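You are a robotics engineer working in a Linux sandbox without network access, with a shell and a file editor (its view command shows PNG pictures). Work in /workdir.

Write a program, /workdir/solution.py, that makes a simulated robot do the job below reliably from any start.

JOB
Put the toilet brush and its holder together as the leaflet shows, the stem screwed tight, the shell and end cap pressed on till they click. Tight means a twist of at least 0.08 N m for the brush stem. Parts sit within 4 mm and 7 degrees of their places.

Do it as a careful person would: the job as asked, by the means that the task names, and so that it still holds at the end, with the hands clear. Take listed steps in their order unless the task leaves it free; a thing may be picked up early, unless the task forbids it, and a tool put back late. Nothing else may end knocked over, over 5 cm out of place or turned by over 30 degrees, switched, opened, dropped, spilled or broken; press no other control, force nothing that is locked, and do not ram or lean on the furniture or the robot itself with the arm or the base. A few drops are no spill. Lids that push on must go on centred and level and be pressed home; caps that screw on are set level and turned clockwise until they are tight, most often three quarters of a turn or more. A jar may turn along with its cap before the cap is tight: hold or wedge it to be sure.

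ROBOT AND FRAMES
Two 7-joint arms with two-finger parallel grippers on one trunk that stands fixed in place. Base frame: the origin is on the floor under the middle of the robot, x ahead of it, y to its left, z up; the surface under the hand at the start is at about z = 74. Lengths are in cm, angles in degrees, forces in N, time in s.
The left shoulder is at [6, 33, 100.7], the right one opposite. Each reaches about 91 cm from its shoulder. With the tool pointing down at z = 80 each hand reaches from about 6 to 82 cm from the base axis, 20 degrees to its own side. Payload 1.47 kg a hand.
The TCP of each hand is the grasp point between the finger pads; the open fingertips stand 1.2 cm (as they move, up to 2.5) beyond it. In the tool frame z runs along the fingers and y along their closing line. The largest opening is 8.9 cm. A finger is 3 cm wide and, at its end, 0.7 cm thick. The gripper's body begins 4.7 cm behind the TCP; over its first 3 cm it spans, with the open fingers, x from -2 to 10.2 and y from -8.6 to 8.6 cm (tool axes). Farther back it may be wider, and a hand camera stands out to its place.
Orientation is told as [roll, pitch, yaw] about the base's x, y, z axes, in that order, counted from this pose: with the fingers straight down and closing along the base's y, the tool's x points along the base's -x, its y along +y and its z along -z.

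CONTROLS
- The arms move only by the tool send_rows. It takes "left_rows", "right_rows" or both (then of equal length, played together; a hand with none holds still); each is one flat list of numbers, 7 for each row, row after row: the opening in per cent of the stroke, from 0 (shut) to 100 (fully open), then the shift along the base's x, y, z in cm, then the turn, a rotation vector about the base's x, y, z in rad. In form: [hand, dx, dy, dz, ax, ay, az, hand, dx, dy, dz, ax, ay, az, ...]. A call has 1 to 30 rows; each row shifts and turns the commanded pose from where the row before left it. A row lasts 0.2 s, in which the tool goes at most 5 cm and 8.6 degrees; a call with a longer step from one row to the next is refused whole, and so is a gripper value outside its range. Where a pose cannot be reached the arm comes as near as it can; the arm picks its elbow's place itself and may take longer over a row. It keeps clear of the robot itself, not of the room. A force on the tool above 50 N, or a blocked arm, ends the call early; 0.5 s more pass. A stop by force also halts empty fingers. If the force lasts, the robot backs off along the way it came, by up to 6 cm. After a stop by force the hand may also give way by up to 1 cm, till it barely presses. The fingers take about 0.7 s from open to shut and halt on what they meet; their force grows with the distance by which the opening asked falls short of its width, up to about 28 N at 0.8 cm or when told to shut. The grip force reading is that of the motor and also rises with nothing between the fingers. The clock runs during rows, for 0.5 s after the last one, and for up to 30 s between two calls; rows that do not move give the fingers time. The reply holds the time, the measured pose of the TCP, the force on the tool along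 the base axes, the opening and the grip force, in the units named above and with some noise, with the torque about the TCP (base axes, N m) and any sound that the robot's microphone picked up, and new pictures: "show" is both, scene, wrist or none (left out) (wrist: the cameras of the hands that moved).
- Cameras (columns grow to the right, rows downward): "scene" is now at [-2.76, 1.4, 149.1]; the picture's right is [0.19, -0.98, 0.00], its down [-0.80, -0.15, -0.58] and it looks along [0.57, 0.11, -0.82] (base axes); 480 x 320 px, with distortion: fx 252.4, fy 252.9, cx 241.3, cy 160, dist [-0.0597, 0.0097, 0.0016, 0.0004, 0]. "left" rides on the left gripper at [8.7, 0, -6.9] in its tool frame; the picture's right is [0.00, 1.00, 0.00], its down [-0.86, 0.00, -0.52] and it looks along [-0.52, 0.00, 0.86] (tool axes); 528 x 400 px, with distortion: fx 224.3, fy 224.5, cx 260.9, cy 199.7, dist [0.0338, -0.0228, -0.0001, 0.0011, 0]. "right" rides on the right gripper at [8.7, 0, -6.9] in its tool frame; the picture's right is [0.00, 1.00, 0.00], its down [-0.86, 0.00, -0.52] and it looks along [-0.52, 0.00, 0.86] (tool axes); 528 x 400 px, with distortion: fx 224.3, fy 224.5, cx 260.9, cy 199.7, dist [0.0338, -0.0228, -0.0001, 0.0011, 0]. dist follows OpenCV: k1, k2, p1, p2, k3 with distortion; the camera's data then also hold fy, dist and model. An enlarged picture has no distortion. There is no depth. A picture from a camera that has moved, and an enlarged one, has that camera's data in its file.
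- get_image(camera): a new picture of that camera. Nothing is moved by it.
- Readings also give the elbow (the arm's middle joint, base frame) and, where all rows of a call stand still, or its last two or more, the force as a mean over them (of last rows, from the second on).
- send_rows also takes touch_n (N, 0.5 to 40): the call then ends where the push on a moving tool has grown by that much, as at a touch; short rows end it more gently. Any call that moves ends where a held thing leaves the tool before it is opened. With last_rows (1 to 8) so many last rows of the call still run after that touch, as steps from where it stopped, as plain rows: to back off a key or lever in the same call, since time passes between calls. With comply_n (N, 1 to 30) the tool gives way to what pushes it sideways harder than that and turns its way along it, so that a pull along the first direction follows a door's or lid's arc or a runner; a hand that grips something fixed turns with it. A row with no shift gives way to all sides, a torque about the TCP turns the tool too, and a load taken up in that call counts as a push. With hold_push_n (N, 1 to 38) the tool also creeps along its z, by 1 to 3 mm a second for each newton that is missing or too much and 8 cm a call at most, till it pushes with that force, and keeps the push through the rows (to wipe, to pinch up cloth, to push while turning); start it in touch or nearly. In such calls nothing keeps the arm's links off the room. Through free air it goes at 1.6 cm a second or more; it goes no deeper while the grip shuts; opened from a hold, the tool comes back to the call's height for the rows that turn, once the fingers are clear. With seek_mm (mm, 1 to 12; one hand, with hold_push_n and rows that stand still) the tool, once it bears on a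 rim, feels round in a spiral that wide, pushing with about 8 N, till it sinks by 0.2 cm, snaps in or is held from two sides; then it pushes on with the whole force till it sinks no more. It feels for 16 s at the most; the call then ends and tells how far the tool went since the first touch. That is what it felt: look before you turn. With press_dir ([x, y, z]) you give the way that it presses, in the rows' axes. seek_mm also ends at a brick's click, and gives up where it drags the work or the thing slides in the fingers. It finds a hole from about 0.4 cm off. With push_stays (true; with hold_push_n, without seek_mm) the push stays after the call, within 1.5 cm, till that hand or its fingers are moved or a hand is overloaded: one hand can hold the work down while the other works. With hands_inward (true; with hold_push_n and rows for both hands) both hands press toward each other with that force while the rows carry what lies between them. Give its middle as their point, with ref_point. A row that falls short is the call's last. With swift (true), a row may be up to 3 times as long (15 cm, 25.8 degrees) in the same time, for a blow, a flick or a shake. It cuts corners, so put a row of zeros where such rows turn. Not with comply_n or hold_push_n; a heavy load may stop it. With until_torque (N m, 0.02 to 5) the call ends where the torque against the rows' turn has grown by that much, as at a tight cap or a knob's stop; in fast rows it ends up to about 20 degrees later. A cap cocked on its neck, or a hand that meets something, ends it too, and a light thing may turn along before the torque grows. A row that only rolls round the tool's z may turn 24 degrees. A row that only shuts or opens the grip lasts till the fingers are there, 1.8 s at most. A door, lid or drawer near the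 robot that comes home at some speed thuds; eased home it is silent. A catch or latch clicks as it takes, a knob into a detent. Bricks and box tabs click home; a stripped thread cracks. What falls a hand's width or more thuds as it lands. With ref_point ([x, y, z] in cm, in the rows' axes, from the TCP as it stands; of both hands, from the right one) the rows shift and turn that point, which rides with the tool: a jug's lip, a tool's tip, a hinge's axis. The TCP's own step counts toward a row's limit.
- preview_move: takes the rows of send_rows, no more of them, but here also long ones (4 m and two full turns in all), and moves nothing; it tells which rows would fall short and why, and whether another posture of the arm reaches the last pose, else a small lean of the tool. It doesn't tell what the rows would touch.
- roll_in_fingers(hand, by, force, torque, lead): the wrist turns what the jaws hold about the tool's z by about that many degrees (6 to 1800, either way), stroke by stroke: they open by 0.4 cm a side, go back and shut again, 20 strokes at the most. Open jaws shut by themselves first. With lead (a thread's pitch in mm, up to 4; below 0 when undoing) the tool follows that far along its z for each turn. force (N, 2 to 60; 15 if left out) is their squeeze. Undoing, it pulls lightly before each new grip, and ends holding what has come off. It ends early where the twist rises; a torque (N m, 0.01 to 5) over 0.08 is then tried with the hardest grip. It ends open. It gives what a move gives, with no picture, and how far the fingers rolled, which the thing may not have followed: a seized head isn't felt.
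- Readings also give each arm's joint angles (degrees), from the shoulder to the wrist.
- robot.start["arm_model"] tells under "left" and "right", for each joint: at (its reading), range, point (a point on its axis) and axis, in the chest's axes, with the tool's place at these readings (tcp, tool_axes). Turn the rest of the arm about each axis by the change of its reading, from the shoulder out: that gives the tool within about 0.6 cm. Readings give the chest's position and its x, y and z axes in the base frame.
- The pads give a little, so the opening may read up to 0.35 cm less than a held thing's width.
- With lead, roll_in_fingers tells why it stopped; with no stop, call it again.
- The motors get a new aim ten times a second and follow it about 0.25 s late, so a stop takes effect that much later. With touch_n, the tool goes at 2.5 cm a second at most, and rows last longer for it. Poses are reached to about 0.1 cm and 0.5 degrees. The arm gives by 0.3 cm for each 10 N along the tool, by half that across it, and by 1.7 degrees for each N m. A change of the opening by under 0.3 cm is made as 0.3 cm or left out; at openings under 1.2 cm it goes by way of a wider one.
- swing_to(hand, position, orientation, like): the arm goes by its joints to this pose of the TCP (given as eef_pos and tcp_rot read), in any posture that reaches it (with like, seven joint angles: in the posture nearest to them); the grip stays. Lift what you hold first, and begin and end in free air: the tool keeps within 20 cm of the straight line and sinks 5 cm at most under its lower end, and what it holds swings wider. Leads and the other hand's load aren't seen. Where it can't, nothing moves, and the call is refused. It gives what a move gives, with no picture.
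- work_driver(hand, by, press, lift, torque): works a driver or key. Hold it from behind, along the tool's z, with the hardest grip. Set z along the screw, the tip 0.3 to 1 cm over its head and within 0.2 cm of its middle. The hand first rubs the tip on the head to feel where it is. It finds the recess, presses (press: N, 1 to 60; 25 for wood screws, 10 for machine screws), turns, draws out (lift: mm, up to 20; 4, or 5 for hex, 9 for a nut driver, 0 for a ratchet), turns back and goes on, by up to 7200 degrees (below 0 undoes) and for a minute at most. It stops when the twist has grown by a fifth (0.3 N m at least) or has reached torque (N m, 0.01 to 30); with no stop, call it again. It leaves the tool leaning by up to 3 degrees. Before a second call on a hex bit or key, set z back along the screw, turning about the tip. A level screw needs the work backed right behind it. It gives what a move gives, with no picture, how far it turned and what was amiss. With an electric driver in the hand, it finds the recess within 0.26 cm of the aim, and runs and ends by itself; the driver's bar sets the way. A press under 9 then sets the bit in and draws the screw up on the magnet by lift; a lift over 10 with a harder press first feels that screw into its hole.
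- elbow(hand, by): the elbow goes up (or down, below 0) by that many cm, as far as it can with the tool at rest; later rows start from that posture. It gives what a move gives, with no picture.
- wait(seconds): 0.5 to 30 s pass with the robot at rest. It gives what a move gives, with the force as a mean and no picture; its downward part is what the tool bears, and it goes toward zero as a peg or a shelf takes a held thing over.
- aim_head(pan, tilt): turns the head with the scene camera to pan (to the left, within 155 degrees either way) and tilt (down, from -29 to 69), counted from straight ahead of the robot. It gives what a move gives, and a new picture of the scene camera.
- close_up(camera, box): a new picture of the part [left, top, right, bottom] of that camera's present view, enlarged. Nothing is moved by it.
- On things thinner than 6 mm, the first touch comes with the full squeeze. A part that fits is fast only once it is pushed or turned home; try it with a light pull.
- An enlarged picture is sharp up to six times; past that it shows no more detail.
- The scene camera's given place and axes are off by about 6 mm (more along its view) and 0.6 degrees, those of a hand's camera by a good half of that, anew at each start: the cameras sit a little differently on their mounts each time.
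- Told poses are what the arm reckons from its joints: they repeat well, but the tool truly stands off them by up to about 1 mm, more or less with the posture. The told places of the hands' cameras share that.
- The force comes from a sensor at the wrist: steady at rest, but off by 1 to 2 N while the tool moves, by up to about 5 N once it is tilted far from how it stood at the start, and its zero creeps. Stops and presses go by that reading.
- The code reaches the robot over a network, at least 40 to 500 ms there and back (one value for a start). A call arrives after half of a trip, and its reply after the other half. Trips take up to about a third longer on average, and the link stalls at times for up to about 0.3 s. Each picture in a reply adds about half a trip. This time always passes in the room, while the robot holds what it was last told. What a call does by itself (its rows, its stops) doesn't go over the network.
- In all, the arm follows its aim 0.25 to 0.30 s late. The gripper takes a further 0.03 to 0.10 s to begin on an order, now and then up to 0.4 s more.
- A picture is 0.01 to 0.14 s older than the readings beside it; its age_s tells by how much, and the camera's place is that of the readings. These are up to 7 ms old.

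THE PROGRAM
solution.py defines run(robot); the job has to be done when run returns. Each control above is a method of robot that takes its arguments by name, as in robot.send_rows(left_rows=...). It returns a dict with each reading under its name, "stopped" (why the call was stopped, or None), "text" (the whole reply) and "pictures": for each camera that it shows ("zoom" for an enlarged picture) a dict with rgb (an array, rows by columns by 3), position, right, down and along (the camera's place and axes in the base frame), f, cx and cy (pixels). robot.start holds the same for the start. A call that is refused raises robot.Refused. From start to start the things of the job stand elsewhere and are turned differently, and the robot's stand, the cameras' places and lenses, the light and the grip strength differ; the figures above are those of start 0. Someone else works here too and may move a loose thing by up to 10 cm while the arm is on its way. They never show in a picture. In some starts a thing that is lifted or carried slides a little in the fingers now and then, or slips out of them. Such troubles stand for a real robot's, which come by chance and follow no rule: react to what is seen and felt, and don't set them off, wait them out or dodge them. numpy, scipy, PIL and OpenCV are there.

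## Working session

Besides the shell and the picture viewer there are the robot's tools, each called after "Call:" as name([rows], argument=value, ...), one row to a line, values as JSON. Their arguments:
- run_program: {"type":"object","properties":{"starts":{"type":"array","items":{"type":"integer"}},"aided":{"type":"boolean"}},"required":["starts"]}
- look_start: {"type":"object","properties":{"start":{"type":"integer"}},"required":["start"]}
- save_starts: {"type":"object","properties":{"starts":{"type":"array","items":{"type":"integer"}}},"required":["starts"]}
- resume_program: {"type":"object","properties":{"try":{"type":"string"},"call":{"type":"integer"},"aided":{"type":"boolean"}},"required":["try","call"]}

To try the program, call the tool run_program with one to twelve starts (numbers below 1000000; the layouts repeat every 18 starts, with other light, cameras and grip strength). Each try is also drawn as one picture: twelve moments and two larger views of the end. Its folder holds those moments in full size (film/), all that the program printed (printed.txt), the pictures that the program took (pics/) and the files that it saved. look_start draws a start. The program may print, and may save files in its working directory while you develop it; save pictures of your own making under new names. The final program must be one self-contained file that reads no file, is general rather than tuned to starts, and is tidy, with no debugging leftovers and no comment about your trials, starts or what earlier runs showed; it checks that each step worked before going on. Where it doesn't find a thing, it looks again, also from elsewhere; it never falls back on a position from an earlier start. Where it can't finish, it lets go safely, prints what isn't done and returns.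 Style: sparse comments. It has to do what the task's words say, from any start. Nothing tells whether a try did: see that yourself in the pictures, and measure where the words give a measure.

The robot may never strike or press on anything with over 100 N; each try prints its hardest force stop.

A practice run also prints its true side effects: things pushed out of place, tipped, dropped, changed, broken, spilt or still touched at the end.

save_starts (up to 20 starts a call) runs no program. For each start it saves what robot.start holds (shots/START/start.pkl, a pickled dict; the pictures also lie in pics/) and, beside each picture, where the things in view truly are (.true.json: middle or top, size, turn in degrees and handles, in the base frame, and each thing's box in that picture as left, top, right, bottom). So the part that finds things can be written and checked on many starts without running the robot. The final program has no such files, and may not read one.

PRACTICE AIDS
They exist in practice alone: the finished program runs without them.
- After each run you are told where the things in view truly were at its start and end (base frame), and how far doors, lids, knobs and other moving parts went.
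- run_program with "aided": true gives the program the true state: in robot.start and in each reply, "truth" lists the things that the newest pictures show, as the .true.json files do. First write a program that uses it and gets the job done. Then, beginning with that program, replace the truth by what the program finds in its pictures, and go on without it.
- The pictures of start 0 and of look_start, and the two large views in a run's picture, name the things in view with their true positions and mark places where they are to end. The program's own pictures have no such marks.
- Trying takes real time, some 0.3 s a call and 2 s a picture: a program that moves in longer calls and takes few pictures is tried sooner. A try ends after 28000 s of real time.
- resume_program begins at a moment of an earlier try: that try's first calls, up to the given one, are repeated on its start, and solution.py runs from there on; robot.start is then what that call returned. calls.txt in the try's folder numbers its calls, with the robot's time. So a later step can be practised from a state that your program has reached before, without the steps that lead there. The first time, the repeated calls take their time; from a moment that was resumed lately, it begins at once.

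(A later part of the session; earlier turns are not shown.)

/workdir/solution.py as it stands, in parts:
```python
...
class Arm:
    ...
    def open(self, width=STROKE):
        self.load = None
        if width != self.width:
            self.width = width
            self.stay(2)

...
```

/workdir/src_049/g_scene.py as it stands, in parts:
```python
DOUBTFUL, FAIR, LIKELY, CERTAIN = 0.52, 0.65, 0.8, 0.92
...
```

```bash
cd /workdir && sed -n 1250,1545p solution.py
```

```text
Exit = collections.namedtuple('Exit', 'cost tool posture')


class Room:
    """What one arm has to keep clear of: as things stand or, when planning ahead, with the other arm parked."""

    def __init__(self, scene, arm, ignore=None, ahead=False):
        self.arm, self.chain, self.floor = arm, arm.chain, scene.floor
        partner = scene.partner(arm)
        posture = (partner.parked if ahead else partner.joints)[None]
        self.balls, self.pillar = partner.chain.balls(posture), partner.chain.points[0, :2]
        hand = apply(partner.chain.forward(posture)[0][0], box_points(hand_boxes(partner.opening), 1))
        points = [scene.clutter, hand]
        for thing in scene.found:
            if thing not in (ignore, arm.load):
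                points.append(thing.skin[thing.shape.skin[:, 2] > 0.9] if isinstance(thing, Board) else thing.skin)
        self.points = np.concatenate(points)
        self.tree = cKDTree(self.points)

    def floor_gap(self, points):
        return (points[..., 2] - self.floor(points)).min(1)

    def link_gap(self, q):
        balls = self.chain.balls(q)
        gap = np.minimum(self.tree.query(balls, distance_upper_bound=12)[0], balls[..., 2] - TABLE) - Chain.RADII
        gap = np.minimum(gap, norm(balls[..., :2] - self.pillar, axis=2) - SHOULDER)
        return np.min([gap.min(1), ball_gap(balls, self.balls), balls[:, -4:, 0].min(1) - TRUNK], 0)

    def rate(self, ways, boxes):
        """For each run of tool poses, a cost that is infinite where it can't be done, and the posture to begin in."""
        ways = np.array(ways)
        costs, postures = np.zeros(len(ways)), np.zeros((len(ways), 7))
        corners = box_points(boxes, 2.5)
        bulk = boxes + (boxes[:, 0, 2] < -3)[:, None, None] * [[-0.4], [0.4]]
        for tools in ways.transpose(1, 0, 2, 3):
            costs[(self.floor_gap(sweep(tools, corners)) < 0.12) | (self.chain.stretch(tools) > 2.2)] = np.inf
            live = np.isfinite(costs)
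            gap = box_distance(bulk, tools[live], self.points)
            costs[live] = np.maximum(costs[live], np.where(gap > 0.08, np.maximum(0, 1.5 - gap), np.inf))
        live = np.flatnonzero(np.isfinite(costs))
        if len(live):
            q, strain = self.chain.reach(ways[live, -1])
            for tools in ways[live].transpose(1, 0, 2, 3)[::-1]:
                q, cost = self.chain.solve(tools, q, 10)
                gap = self.link_gap(q)
                strain = np.maximum(strain, np.where((gap > 0.3) & (cost < 2.2), cost + np.maximum(0, 2 - gap), np.inf))
            costs[live], postures[live] = costs[live] + strain, q
        return costs, postures

    def gaps(self, tools, q):
        """How far the arm, as it is now with its load, stays from everything at each of the poses."""
        boxes = hand_boxes(self.arm.opening)
        gaps = [box_distance(boxes, tools, self.points), self.floor_gap(sweep(tools, box_points(boxes, 5))),
                self.link_gap(q) + 1]
        if self.arm.load:
            load = sweep(tools @ self.arm.hold, self.arm.load.shape.skin[:150])
            gaps += [self.tree.query(load, distance_upper_bound=4)[0].min(1) - 0.4, self.floor_gap(load)]
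        return np.min(gaps, 0)

    def exits(self, tool, posture, risk):
        """Poses straight up or back from this one, each with its posture and the cost of going there."""
        inward = unit((self.chain.points[0] - tool[:3, 3]) * [1, 1, 0])
        yield Exit(0, tool, posture)
        for way in Z, unit(Z + inward), -tool[:3, 2]:
            cost, q = 0, posture[None]
            for length in range(2, 32, 2):
                T = shift(length * way) @ tool
                q, strain = self.chain.solve([T], q, 4)
                cost += 0.005 + risk(T[None], q)
                if cost + strain[0] == np.inf:
                    break
                if length % 6 == 0:
                    yield Exit(cost, T, q[0])

    def crossing(self, out, back, lift):
        """The postures to swing through between two exits, lifted on the way; a load stays over the straight line."""
        arm, span = self.arm, max(np.abs(back.posture - out.posture).max(), 3 * lift) + 0.33
        t = np.linspace(0, 1, 2 + int(span * (2 if arm.load else 1.1)))[:, None]
        arch = lift * np.sin(np.pi * t)
        q = (1 - t) * out.posture + t * back.posture - arch * np.eye(7)[1]
        if not arm.load:
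            return q
        middle = apply(arm.hold, arm.load.shape.middle)
        track = (1 - t) * apply(out.tool, middle) + t * apply(back.tool, middle) + 30 * arch * Z
        return self.chain.steer(q, middle, track)

    def route(self, goal, posture):
        """The safest way to the goal: straight out, across by the joints, and straight in."""
        ends, postures = np.array([self.arm.tool, goal]), np.array([self.arm.joints, posture])
        margins = np.minimum(self.gaps(ends, postures), 2)[:, None]

        def risk(tools, q):
            gaps, away = self.gaps(tools, q), distance(ends[:, None], tools)
            if (gaps < np.minimum((margins - 0.4 + 0.05 * away).min(0), 0.3)).any():
                return np.inf
            return (np.maximum(0, np.minimum((margins + 0.15 * away).min(0), 3.5) - gaps) ** 2).sum()

        best, least = None, np.inf
        options = itertools.product(*[self.exits(T, q, risk) for T, q in zip(ends, postures)], (0, 0.3, 0.6))
        for cost, out, back, lift in sorted(((out.cost + back.cost + 0.1 * lift, out, back, lift)
                                             for out, back, lift in options), key=lambda option: option[0]):
            if 2 * cost + 0.05 > least:
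                break
            stops = self.crossing(out, back, lift)
            q = np.linspace(stops[:-1], stops[1:], 4 + int(20 * np.abs(np.diff(stops, axis=0)).max())).reshape(-1, 7)
            cost += 0.5 * risk(self.chain.forward(q)[0], q)
            if cost < least:
                best, least = (out.tool, stops, back.tool), cost
        return best

    def go(self, route, goal):
        if not route:
            raise Setback('there is no free way for the arm')
        arm, (out, stops, back) = self.arm, route
        stopped = arm.slide(out, 3)
        for tool, posture in zip([*self.chain.forward(stops)[0][1:-1], back], stops[1:]):
            stopped = stopped or arm.swing(tool, posture)
        if stopped or arm.slide(goal) or distance(arm.tool, goal) > 0.8 or angle(arm.tool, goal) > 3:
            raise Setback('the arm did not get where it should')

    def travel(self, goal, posture):
        """Takes the arm to the goal, by way of its parking place where there is no direct route."""
        if not (route := self.route(goal, posture)):
            parked = self.chain.forward(self.arm.parked[None])[0][0]
            self.go(self.route(parked, self.arm.parked), parked)
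        self.go(route or self.route(goal, posture), goal)


Choice = collections.namedtuple('Choice', 'cost arm grasp turn posture')
Nudge = collections.namedtuple('Nudge', 'arm width start way posture')
Meeting = collections.namedtuple('Meeting', 'place posture taking')


class Plan:
    """Chooses the hands and grasps that bring one part to its place."""

    HOVER, LIFT, STANDOFF = 2.5, 6, 7

    def __init__(self, scene, part):
        self.scene, self.part = scene, part
        self.rooms = {arm: Room(scene, arm, part, ahead=True) for arm in scene.arms}
        self.seating = functools.cache(self.seating)

    def choose(self, arm, grasp, way, slack=-0.3):
        """The best of the part's symmetric turns for the tool poses that way() gives, or None."""
        costs, postures = self.rooms[arm].rate([way(T) for T in self.part.turns], grasp.boxes(slack))
        best = costs.argmin()
        return Choice(costs[best], arm, grasp, self.part.turns[best], postures[best]) if costs[best] < np.inf else None

    def picking(self, arm, grasp):
        def way(T):
            tools = self.part.pose @ T @ (grasp.approach + grasp.raising[-1:])
            return [*tools, shift(self.LIFT * Z) @ tools[-1]]

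        if grasp.raising and abs(self.part.pose[2, 1]) < 0.9:
            return None
        return self.choose(arm, grasp, way)

    def seating(self, arm, grasp):
        seat, entry = self.scene.seat(self.part), self.scene.entry(self.part, self.HOVER)
        return grasp.seats and self.choose(arm, grasp, lambda T: [
            entry @ T @ grasp.tool, seat @ T @ grasp.tool, seat @ T @ grasp.tool @ shift(-4.5 * Z)])

    def pressing(self):
        above = shift(self.STANDOFF * Z) @ self.part.pose
        choices = [self.choose(arm, press, lambda T: [above, shift(Z) @ self.part.pose] @ T @ press.tool, 1)
                   for arm, press in itertools.product(self.scene.arms, self.part.presses)]
        if not any(choices):
            raise Setback('no hand can press on it')
        return min(filter(None, choices), key=lambda choice: choice.cost + 0.02 * distance(choice.arm.tool, above))

    def turning(self):
        """The best way to turn the part into its seat; a level hand stays farthest from what stands through it."""
        places = np.array([self.part.pose, self.scene.seat(self.part)])[:, None]
        choices = [self.choose(arm, grasp, lambda T: np.concatenate(places @ T @ grasp.approach), 2)
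                   for arm, grasp in itertools.product(self.scene.arms, self.part.grasps) if grasp.seats]
        if not any(choices):
            raise Setback('no hand can turn it')
        return min(filter(None, choices), key=lambda choice: choice.cost + 3 * choice.grasp.tool[2, 2] ** 2)

    def lowering(self, arm):
        """A tool pose and posture that have the held part just over a free, level spot."""
        room, shape = self.rooms[arm], self.part.shape
        spots = self.scene.centre + lattice(range(-10, 18, 4), range(-44, 44, 4), [4])
        spots = spots[np.ptp(room.floor(spots[:, None] + round_((shape.radius, 0))), axis=1) == 0]
        clear = np.minimum(room.tree.query(spots)[0], shape.radius + 4)
        spots = spots[np.argsort(0.05 * np.abs(spots[:, 1] - arm.chain.points[0, 1] / 2) - clear)[:24:3]]
        for rest, spot, yaw in itertools.product((UPRIGHT, FLAT, INVERTED), spots, range(0, 360, 90)):
            place = shift(spot - apply(rest, shape.skin - shape.middle)[:, 2].min() * Z)
            place = place @ turn(Z, yaw) @ rest @ shift(-shape.middle)
            choice = self.choose(arm, arm.grasp, lambda T: [place, shift(-4 * Z) @ place] @ T @ arm.grasp.tool)
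            if choice and choice.cost < 1.2:
                return place @ choice.turn @ arm.grasp.tool, choice.posture
        raise Setback('there is no free spot for it')

    def pick(self):
        """The best way to take the part up: if it can be, in a grasp that also seats it."""
        best, least, others = None, np.inf, []
        for grasp, arm in itertools.product(self.part.grasps, self.scene.arms):
            if grasp.cost < least and (picking := self.picking(arm, grasp)):
                others.append(picking)
                seating = self.seating(arm, grasp)
                if seating and (cost := grasp.cost + picking.cost + 0.5 * seating.cost) < least:
                    best, least = picking, cost
        if best:
            return best
        others.sort(key=lambda choice: choice.cost + choice.grasp.cost)
        for passes, choice in itertools.product((1, 2), others[:12]):
            if self.passing(choice.arm, choice.grasp, passes):
                return choice
        return None

    def courses(self):
        """The directions and lengths over which the part could slide to freer or nearer ground, the best first."""
        room, skin, options = self.rooms[self.scene.arms[0]], self.part.skin[:200], []
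        for yaw, length in itertools.product(range(0, 360, 30), (3, 6, 10, 15)):
            course = turn(Z, yaw + np.degrees(np.arctan2(*self.part.pose[1::-1, 2])))
            track = skin + np.linspace(0, length, 8)[:, None, None] * course[:3, 0]
            gaps, floors = room.tree.query(track)[0].min(1), room.floor(track).max(1)
            x, y, _ = (track.mean(1) - self.scene.centre).T
            merit = np.minimum(gaps, 7) - np.hypot(0.25 * x, 0.1 * y) + np.minimum(x + 10, 0)
            if gaps.min() > min(gaps[0] - 0.3, 1) and floors.max() <= floors[0] and merit[-1] > merit[0] - 0.5:
                options.append((merit[0] - merit[-1], length, course))
        return [option[1:] for option in sorted(options, key=lambda option: option[0])]

    def nudges(self):
        """Ways to push the part along those courses with the fingertips."""
        skin, middle, width = self.part.skin, self.part.middle, 4 * (self.part.shape.box[1, 1] > 2)
        wrists = np.array([turn(axis, tilt) @ turn(Z, roll) @ DOWN @ shift(-tip(width) * Z)
                           for axis, tilt in ((X, 0), (X, 35), (X, -35), (Y, 35), (Y, -35))
                           for roll in range(0, 360, 180 if width else 90)])
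        fingers = sweep(wrists, box_points(hand_boxes(width)[:4], 1))
        for (length, course), (arm, room) in itertools.product(self.courses(), self.rooms.items()):
            way, (along, aside) = course[:3, 0], ((skin - middle) @ course[:3, :2]).T
            rear = middle + (along[np.abs(aside) < 2 + 2 * width].min() - 0.6) * way
            rear[2] = max(rear[2] - 1, room.floor(rear[None])[0] + 0.3)
            front = np.where(fingers[..., 2] < np.ptp(skin[:, 2]) - 0.5, fingers[..., 0], 0).max(1)
            starts = course @ wrists
            starts[:, :3, 3] += rear - np.outer(front, way) - np.outer(fingers[..., 2].min(1), Z)
            moves = [shift(self.STANDOFF * Z), UPRIGHT, shift(length / 2 * way), shift(length * way)]
            costs, postures = room.rate(moves @ starts[:, None], hand_boxes(width))
            best = (costs + 3 * starts[:, 2, 2]).argmin()
            if costs[best] < np.inf:
                yield Nudge(arm, width, starts[best], length * way, postures[best])

    def nudging(self):
        """The first push after which a hand could take the part, or else the first."""
        part, origin, nudges = self.part, self.part.pose, list(itertools.islice(self.nudges(), 16))
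        if not nudges:
            raise Setback('no hand can get at it')
        for nudge in nudges:
            part.pose = shift(nudge.way) @ origin
            frees = any(self.picking(arm, grasp) for arm in self.rooms for grasp in part.grasps)
            part.pose = origin
            if frees:
                return nudge
        return nudges[0]

    def passing(self, giver, held, passes):
        """The first of so many meetings of the hands, after which the part can be seated."""
        taker = self.scene.partner(giver)
        hand = apply(held.tool, box_points(held.boxes(), 0.8))
        for grasp in self.part.grasps:
            if grasp.raising or grasp.seats != (passes == 1):
                continue
            gaps = box_distance(grasp.boxes(), (self.part.turns[:, None] @ grasp.approach).reshape(-1, 4, 4), hand)
            gaps = gaps.reshape(len(self.part.turns), -1).min(1)
            if gaps.max() > 0.12 and (self.seating(taker, grasp) or passes > 1 and self.passing(taker, grasp, 1)):
                if meeting := self.meeting(giver, held, grasp, self.part.turns[gaps > 0.7 * min(gaps.max(), 2)]):
                    return meeting
        return None

    def meeting(self, giver, held, grasp, turns):
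        """Where the hands can meet, each from its own side and as low over the table as there is room."""
        taker = self.scene.partner(giver)
        across = unit(taker.chain.points[0] - giver.chain.points[0])
        options = []
        for T, roll in itertools.product(turns, range(0, 360, 45)):
            facing = Rotation.align_vectors([across], [(held.tool - T @ grasp.tool)[:3, 2]])[0]
            place = turn(Y, roll) @ pose(facing.as_matrix()) @ shift(-self.part.shape.middle)
            if (place @ held.tool)[:3, 2] @ (X - Z) > -0.1:
                options.append((place, T))
        places, turns = np.array(options).transpose(1, 0, 2, 3)
        leaving, leeway = [held.tool, held.tool @ shift(-6 * Z)], [[-1.5], [1.5]]
        for height, (x, y) in itertools.product((14, 22, 30, 40), ((2, -6), (-2, -2), (6, -10), (-6, -8), (-6, 4))):
            there = shift((self.scene.centre[0] + x, y, TABLE + height)) @ places
            giving, q = self.rooms[giver].rate(there[:, None] @ leaving, held.boxes() + leeway)
            taking, p = self.rooms[taker].rate((there @ turns)[:, None] @ grasp.approach, grasp.boxes() + leeway)
            costs = giving + taking
            costs[ball_gap(giver.chain.balls(q), taker.chain.balls(p)) < 6] = np.inf
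            costs[self.rooms[giver].tree.query(sweep(there, self.part.shape.skin[:60]))[0].min(1) < 4] = np.inf
            best = costs.argmin()
            if costs[best] < 1.6 + height / 20:
                return Meeting(there[best], q[best], Choice(costs[best], taker, grasp, turns[best], p[best]))
        return None
```

```bash
cd /workdir && sed -n 1545,1908p solution.py
```

```text
        return None


# ---------------------------------------------------------------- the job

class Job:
    ORDER = 'shell', 'cup', 'head', 'guard', 'stem', 'grip', 'cap'
    ATTEMPTS = 12
    TWIST = 0.11
    # Where a hand's camera stands, the way that it faces and how far it looks down.
    OUTLOOKS = {'left': [((46, 6, 117), 90, 65), ((48, 38, 125), 180, 98), ((48, 60, 117), -90, 70)],
                'right': [((44, 14, 117), -90, 68), ((48, -10, 125), 180, 98), ((48, -34, 117), 90, 65)]}
    PARKS = {'left': ((30, 70, 116), -68, 35), 'right': ((34, -46, 114), 72, 35)}

    def __init__(self, robot):
        self.link = Link(robot)
        self.arms = [Arm(self.link, side) for side in ('left', 'right')]
        self.scene = Scene(self.link, self.arms)
        for arm in self.arms:
            arm.parked = self.outlook(arm, *self.PARKS[arm.side])[1]

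    def travel(self, arm, goal, posture):
        Room(self.scene, arm).travel(goal, posture)

    def outlook(self, arm, position, azimuth, dip):
        eye = shift(position) @ turn(Z, azimuth) @ turn(Y, dip) @ frame(Y, Z, X, (0, 0, 0))
        tool = eye @ inv(self.scene.cameras[arm].mount)
        return tool, arm.chain.reach([tool])[0][0]

    def look_from(self, arm, outlook):
        goal, posture = self.outlook(arm, *outlook)
        if distance(arm.tool, goal) > 1:
            self.travel(arm, goal, posture)
        if not arm.load:
            arm.open()

    def park(self, *arms):
        for arm in arms or self.arms:
            self.look_from(arm, self.PARKS[arm.side])

    def survey(self):
        """Pairs of views of the table, taken side by side from above by each free hand."""
        pairs = []
        for arm in self.arms:
            for outlook in [] if arm.load else self.OUTLOOKS[arm.side]:
                with contextlib.suppress(Setback):
                    self.look_from(arm, outlook)
                    first = self.scene.picture(arm)
                    arm.slide(arm.tool @ shift(4.5 * Y))
                    pairs.append((first, self.scene.picture(arm)))
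            self.park(arm)
        return pairs

    def locate(self, part):
        """Makes sure where a loose part is: where it was, in the holder, or anywhere on the table."""
        scene = self.scene
        self.locate_holder()
        scene.review(part)
        if part.pose is not None and not part.missed and scene.inspect(part):
            return
        if scene.search_holder(part) or scene.search(part, scene.overview()) and scene.inspect(part):
            return
        if scene.search_rim(part) and scene.inspect(part):
            return
        views = [first for first, _ in self.survey()] + scene.overview([None])
        if not scene.search(part, views, ((12, 92), (-70, 85))):
            raise Setback('it is nowhere to be seen')
        scene.inspect(part)

    def locate_holder(self):
        scene = self.scene
        base = scene.mounted[:2][-1]
        before = base.pose
        self.park()
        if before is not None and base not in scene.measure(scene.mounted, scene.look(base.skin[:200])):
            return
        if not (scene.search(base, scene.overview()) or scene.search(base, [first for first, _ in self.survey()])):
            raise Setback('the holder is nowhere to be seen')
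        for thing in scene.mounted:
            if thing is not base:
                thing.pose = base.pose @ inv(before) @ thing.pose

    def confirm(self, part, arm):
        """Looks at the part once more, from the hand that has come up to it."""
        expected = part.pose
        if not self.scene.inspect(part, arm):
            part.misses.append(part.middle)
            raise Setback('it is not where it was seen')
        if distance(expected, part.pose) > 2 or angle(expected, part.pose) > 25:
            raise Setback('it is not as it was')

    def take(self, part, choice):
        arm, grasp = choice.arm, choice.grasp
        arm.open(grasp.opening)
        self.travel(arm, part.pose @ choice.turn @ grasp.approach[0], choice.posture)
        self.confirm(part, arm)
        place = part.pose @ choice.turn
        arm.slide(place @ grasp.approach[0])
        try:
            if arm.feel(place @ grasp.approach[-1]) > 0.5:
                raise Setback('something is in the way of the fingers')
            if grasp.raising:
                arm.follow(place @ grasp.raising)
            arm.shut_on(part, grasp)
        except Setback:
            arm.slide(place @ grasp.approach[-1], 1)
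            arm.slide(place @ grasp.approach[0])
            raise
        return arm

    def nudge(self, part):
        arm, width, start, way, posture = Plan(self.scene, part).nudging()
        arm.open(width)
        self.travel(arm, shift(Plan.STANDOFF * Z) @ start, posture)
        self.confirm(part, arm)
        if arm.feel(start) < 0.5:
            arm.feel(shift(way) @ start)
            part.pose = arm.tool @ inv(start) @ part.pose
        arm.slide(shift(Plan.STANDOFF * Z - unit(way)) @ arm.tool)

    def pick_up(self, part):
        """Lifts the part till it is seen to be clear of any socket or peg."""
        if not (choice := Plan(self.scene, part).pick()):
            self.nudge(part)
            raise Setback('it had to be pushed to a freer spot')
        arm = self.take(part, choice)
        height = part.middle[2] + Plan.LIFT
        for _ in range(3):
            arm.slide(shift((height - part.middle[2]) * Z) @ arm.tool, 1.4)
            self.scene.measure([part], self.scene.look(part.skin[:200]), arm)
            arm.update_hold()
            if part.middle[2] > height - 1:
                break
        return arm

    def let_go(self, arm):
        arm.open(arm.grasp.width + 2)
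        arm.slide(arm.tool @ shift(-5 * Z))

    def set_down(self, arm):
        with contextlib.suppress(Setback):
            self.park(self.scene.partner(arm))
            self.travel(arm, *Plan(self.scene, arm.load).lowering(arm))
        if arm.load:
            arm.feel(shift((TABLE - arm.tool[2, 3]) * Z) @ arm.tool, 4)
            self.let_go(arm)

    def hand_over(self, giver, meeting):
        part = giver.load
        self.travel(giver, meeting.place @ giver.grasp.tool, meeting.posture)
        try:
            taker = self.take(part, meeting.taking)
        finally:
            giver.update_hold()
        self.let_go(giver)
        self.park(giver)
        return taker

    def bring(self, arm, part):
        """Carries the part over the holder, by way of the other hand if need be; gives the arm that has it."""
        for _ in range(3):
            self.park(self.scene.partner(arm))
            plan = Plan(self.scene, part)
            if choice := plan.seating(arm, arm.grasp):
                self.travel(arm, self.scene.entry(part, plan.HOVER) @ choice.turn @ arm.grasp.tool, choice.posture)
                return arm
            if not (meeting := plan.passing(arm, arm.grasp, 1) or plan.passing(arm, arm.grasp, 2)):
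                break
            arm = self.hand_over(arm, meeting)
        raise Setback('no hand can bring it to its place')

    def look_at_joint(self, part, arm=None):
        """Measures the part and the top of the holder in the same pictures."""
        scene, summit = self.scene, self.scene.summit
        rim = summit.skin[summit.skin[:, 2] > summit.top[2] - 5]
        missing = scene.measure([part, *scene.mounted], scene.look(np.r_[part.skin[:100], rim[:100]]), arm)
        if part in missing:
            raise Setback('it does not show where it should')
        return summit not in missing

    def align(self, arm, part):
        for _ in range(4):
            if not self.look_at_joint(part, arm):
                self.locate_holder()
                raise Setback('the holder is not where it was')
            arm.update_hold()
            aim = self.scene.entry(part, 0.7)
            close = norm((aim - part.pose)[:2, 3]) < 0.3 and angle(aim, part.pose) < 2.5
            arm.feel(aim @ inv(arm.hold))
            if close:
                return

    def insert(self, arm, part):
        scene = self.scene
        self.align(arm, part)
        above, home = arm.tool, scene.seat(part) @ inv(arm.hold)
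        arm.feel(shift(-0.15 * Z) @ home, 5)
        for width in (3, 5):
            if scene.rise(part) > part.catch:
                arm.push(10, arm.tool, seek_mm=width)
        if not scene.is_in_place(part, part.catch, 0.8):
            arm.slide(shift(2 * Z) @ above)
            raise Setback('it did not go in')
        if scene.rise(part) > 1:
            arm.slide(shift((0.1 - scene.rise(part)) * Z) @ arm.tool, 0.4)
        if part.push:
            self.bear_down(arm, part, (0.8 * part.push, part.push))
        if not isinstance(part, Stem):
            self.let_go(arm)
            part.pose = scene.seat(part)

    def bear_down(self, arm, part, forces):
        """Pushes with each of the forces in turn, or till the part clicks, and eases off."""
        line = arm.tool
        for force in forces:
            if self.has_clicked(part) or arm.push(force, line):
                break
        arm.push(2, line)

    def press(self, part, forces):
        """Presses on the part's top with an empty hand."""
        choice = Plan(self.scene, part).pressing()
        arm, above = choice.arm, shift(Plan.STANDOFF * Z) @ choice.turn @ choice.grasp.tool
        self.park(self.scene.partner(arm))
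        arm.open()
        self.travel(arm, part.pose @ above, choice.posture)
        self.look_at_joint(part, arm)
        above = shift(part.top) @ turn(Z, heading(part.pose)) @ shift(-part.shape.box[1] * Z) @ above
        arm.open(choice.grasp.width)
        arm.slide(above)
        if arm.feel(shift(-(Plan.STANDOFF + 0.5) * Z) @ above) < 1.2:
            self.bear_down(arm, part, forces)
        arm.open(min(choice.grasp.width + 2, STROKE))
        arm.slide(above)

    def has_clicked(self, part):
        return part.clicks and 'snap' in self.link.sounds

    def click(self, part):
        for _ in range(2):
            if not self.has_clicked(part):
                self.press(part, (15, 25, 32, 38, 38))
        if not self.has_clicked(part):
            if isinstance(part, Shell):  # it only clicks the right way up
                part.pose, part.certainty = part.reversed, 1
            raise Setback('it did not click')
        part.pose = self.scene.seat(part)

    def take_by_top(self, arm, stem):
        """Gives an arm that holds the standing stem along its tool's z."""
        if arm and abs(apply(inv(arm.tool), stem.top)[0]) < 0.35 and lean(arm.tool @ DOWN) < 2:
            return arm
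        if arm:
            self.let_go(arm)
        choice = Plan(self.scene, stem).pick()
        if not (choice and choice.grasp.seats):
            raise Setback('no hand can turn it')
        return self.take(stem, choice)

    def screw(self, arm, stem):
        """Screws the stem tight, with an eye on the guard: a jolt can throw that out of its seat."""
        scene, guard = self.scene, self.scene.things['guard']
        arm.load = None
        for _ in range(6):
            tight = 'torque asked' in arm.act('roll_in_fingers', hand=arm.side, by=480, lead=1, torque=self.TWIST)
            if tight or not scene.still_sits(guard):
                break
        self.let_go(arm)
        self.locate_holder()
        stem.pose = scene.seat(stem)
        if not scene.still_sits(guard):
            self.mount(guard)
        if not tight:
            raise Setback('it is not tight yet')

    def straighten(self, part):
        """Turns a part that lies askew on its seat till it goes in."""
        scene = self.scene
        arm = self.take(part, Plan(scene, part).turning())
        scene.measure([part, *scene.mounted], scene.look(part.skin[:200]), arm)
        arm.update_hold()
        seat = scene.seat(part)
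        arm.follow(between(part.pose, shift((scene.rise(part) + 0.15) * Z) @ seat) @ inv(arm.hold))
        arm.feel(seat @ inv(arm.hold), 3)
        self.let_go(arm)

    def settle(self, part):
        """Makes sure that the part sits in its place, and presses on it where it stands proud."""
        scene = self.scene
        for force in (part.push + 8, 36, None):
            self.park()
            if not scene.search_holder(part):
                raise Setback('it does not show in the holder')
            if scene.is_in_place(part, 0.22):
                part.pose = scene.seat(part) if part.concealed else part.pose
                return
            if not (force and scene.is_in_place(part, max(part.catch, 1))):
                raise Setback('it does not sit in its place')
            self.press(part, (force, force))

    def attempt(self, part):
        scene, arm = self.scene, self.scene.bearer
        if not (arm or self.has_clicked(part)):
            self.locate(part)
            if not scene.is_in_place(part, part.catch):
                if isinstance(part, Guard) and distance(part.pose, scene.seat(part)) < 3.3:
                    self.straighten(part)
                else:
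                    arm = self.pick_up(part)
        if arm:
            arm = self.bring(arm, part)
            self.insert(arm, part)
        if isinstance(part, Stem):
            self.screw(self.take_by_top(arm, part), part)
        if part.clicks:
            self.click(part)
        else:
            self.settle(part)

    def mount(self, part):
        scene, failures_in_hand = self.scene, 0
        self.link.sounds, part.freedom = '', LOOSE
        scene.mounted = [thing for thing in scene.mounted if thing is not part]
        for _ in range(self.ATTEMPTS):
            try:
                if failures_in_hand > 2:
                    self.set_down(scene.bearer)
                self.attempt(part)
            except Setback as setback:
                print(f'{part.name}: {setback}')
                failures_in_hand = failures_in_hand + 1 if scene.bearer else 0
            else:
                part.freedom = MOUNTED
                scene.mounted.append(part)
                return
        raise Setback(f'the {part.name} could not be put in its place')

    def withdraw(self):
        for arm in self.arms:
            with contextlib.suppress(Setback):
                if arm.load:
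                    self.set_down(arm)
                self.park(arm)

    def assemble(self):
        """Does the job and gives the names of the parts that are not in their places."""
        scene = self.scene
        parts = [scene.things[name] for name in self.ORDER]
        try:
            scene.take_stock(self.survey())
            for part in parts:
                self.mount(part)
            self.locate_holder()
        except (Setback, ValueError) as trouble:
            print(f'Stopped: {trouble}.')
        self.withdraw()
        return [part.name for part in parts if not scene.still_sits(part)]


def run(robot):
    if undone := Job(robot).assemble():
        print(f'Not done. These are not in their places: {", ".join(undone)}.')
    else:
        print('The brush and its holder are put together.')
```

```bash
cd /workdir && head -5 src/g_scene.py | cat -A | head; tail -4 src/f_find.py | cat -A | cut -c1-80; head -4 src/h_move.py | cat -A; tail -3 src/g_scene.py | cat -A | cut -c1-60
cat > /tmp/unused.py <<'E'
import ast,collections,re
s=open('solution.py').read(); t=ast.parse(s)
words=collections.Counter(re.findall(r'[A-Za-z_]\w*',s))
for n in ast.walk(t):
    if isinstance(n,(ast.FunctionDef,ast.ClassDef)) and words[n.name]<2: print('def',n.name)
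    if isinstance(n,ast.Name) and isinstance(n.ctx,ast.Store) and words[n.id]<2: print('name',n.id,n.lineno)
    if isinstance(n,ast.Attribute) and isinstance(n.ctx,ast.Store) and words[n.attr]<2: print('attr',n.attr,n.lineno)
    if isinstance(n,ast.FunctionDef):
        loads={m.id for m in ast.walk(n) if isinstance(m,ast.Name) and isinstance(m.ctx,ast.Load)}
        for a in n.args.args:
            if a.arg not in loads and a.arg!='self': print('arg',n.name,a.arg)
        for m in ast.walk(n):
            if isinstance(m,ast.Name) and isinstance(m.ctx,ast.Store) and m.id not in loads and m.id!='_': print('local',n.name,m.id)
E
python3 /tmp/unused.py; sed -n 945,980p solution.py
```

```text
$
$
DOUBTFUL, FAIR, LIKELY, CERTAIN = 0.52, 0.65, 0.8, 0.92$
$
$
    rays = np.c_[columns, rows, np.ones(len(rows))] @ inv(padded).T$
    points = apply(common, rays * left.f * norm(base) / disparity[rows, columns,
    return points[left.shows(points) & right.shows(points)]$
$
$
$
# ---------------------------------------------------------------- planning$
$
        aside, skew = (0.9, 25) if part.concealed else (asid
        lined_up = norm((part.pose - seat)[:2, 3]) < aside a
        return lined_up and -0.3 < self.rise(part) < rise$
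def __call__
    period = thing.period if abs(rest[2, 2]) > 0.99 else 360
    yaws = np.arange(0, period + 1e-6, np.degrees(1.4 * step / shape.radius))
    turns = [turn(Z, yaw) @ rest for yaw in yaws]
    scores = template_scores(shape, turns, spots, views)
    if (new := thing.is_new_at(spots)).any():
        scores[:, new] -= 0.7 * np.maximum(template_scores(shape, turns, spots[new], first_views), 0)
    scores *= 1 + colour
    while scores.max() > 0:
        best, spot = np.unravel_index(scores.argmax(), scores.shape)
        yield shift(spots[spot]) @ turns[best] @ shift(-shape.middle)
        alike = (yaws - yaws[best] + 25) % (period or 1) < 50
        scores[np.ix_(alike, norm(spots - spots[spot], axis=1) < 2.5 * step)] = 0


def template_scores(shape, turns, spots, views):
    """The mean over the views of the score for each turn and spot."""
    scores, counts = np.zeros((len(turns), len(spots))), np.ones(len(spots))
    cells = np.floor((spots[:, :2] - spots[:, :2].min(0)) / 14) @ [100, 1]
    for view in views:
        if not (seen := view.shows(spots)).any():
            continue
        counts += seen
        field = view.edge_field(0.55 * shape.step * view.scale(spots[seen].mean(0)))
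        for cell in np.unique(cells[seen]):
            chosen = np.flatnonzero((cells == cell) & seen)
            for score, T in zip(scores, turns):
                score[chosen] += template_score(shape, T[:3, :3], spots[chosen], view, field)
    return scores / counts


def template_score(shape, R, spots, view, field):
    """How well the edges of the shape, turned by R, agree with the view's at each of some nearby spots."""
    centre = spots.mean(0)
    marks, tangents = shape.template(tuple(np.round(5 * unit(view.eye - centre) @ R)))
    marks = marks @ R.T
    nx, ny = view.normals(centre + marks, tangents @ R.T).T
```

```bash
cd /workdir && python3 - <<'E'
s=open('src/f_find.py').read().rstrip('\n')+'\n'; open('src/f_find.py','w').write(s)
s=open('src/g_scene.py').read()
s=s.replace("\n\nDOUBTFUL, FAIR","\n\n# ---------------------------------------------------------------- the scene\n\nDOUBTFUL, FAIR",1)
open('src/g_scene.py','w').write(s)
E
cat src/*.py > solution.py; python3 -c "import solution"; awk 'length>120' solution.py | wc -l; grep -n '^# ---' solution.py; python3 - <<'E'
import re
s=open('/workdir/solution.py').read()
print([s[:m.start()].count('\n') for m in re.finditer(r'\n\n\n\n',s)])
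E
rm -rf __pycache__
```

```text
0
33:# ---------------------------------------------------------------- geometry
111:# ---------------------------------------------------------------- the robot
379:# ---------------------------------------------------------------- grasps
430:# ---------------------------------------------------------------- models of the things
725:# ---------------------------------------------------------------- vision
1007:# ---------------------------------------------------------------- the scene
1250:# ---------------------------------------------------------------- planning
1549:# ---------------------------------------------------------------- the job
[]
```

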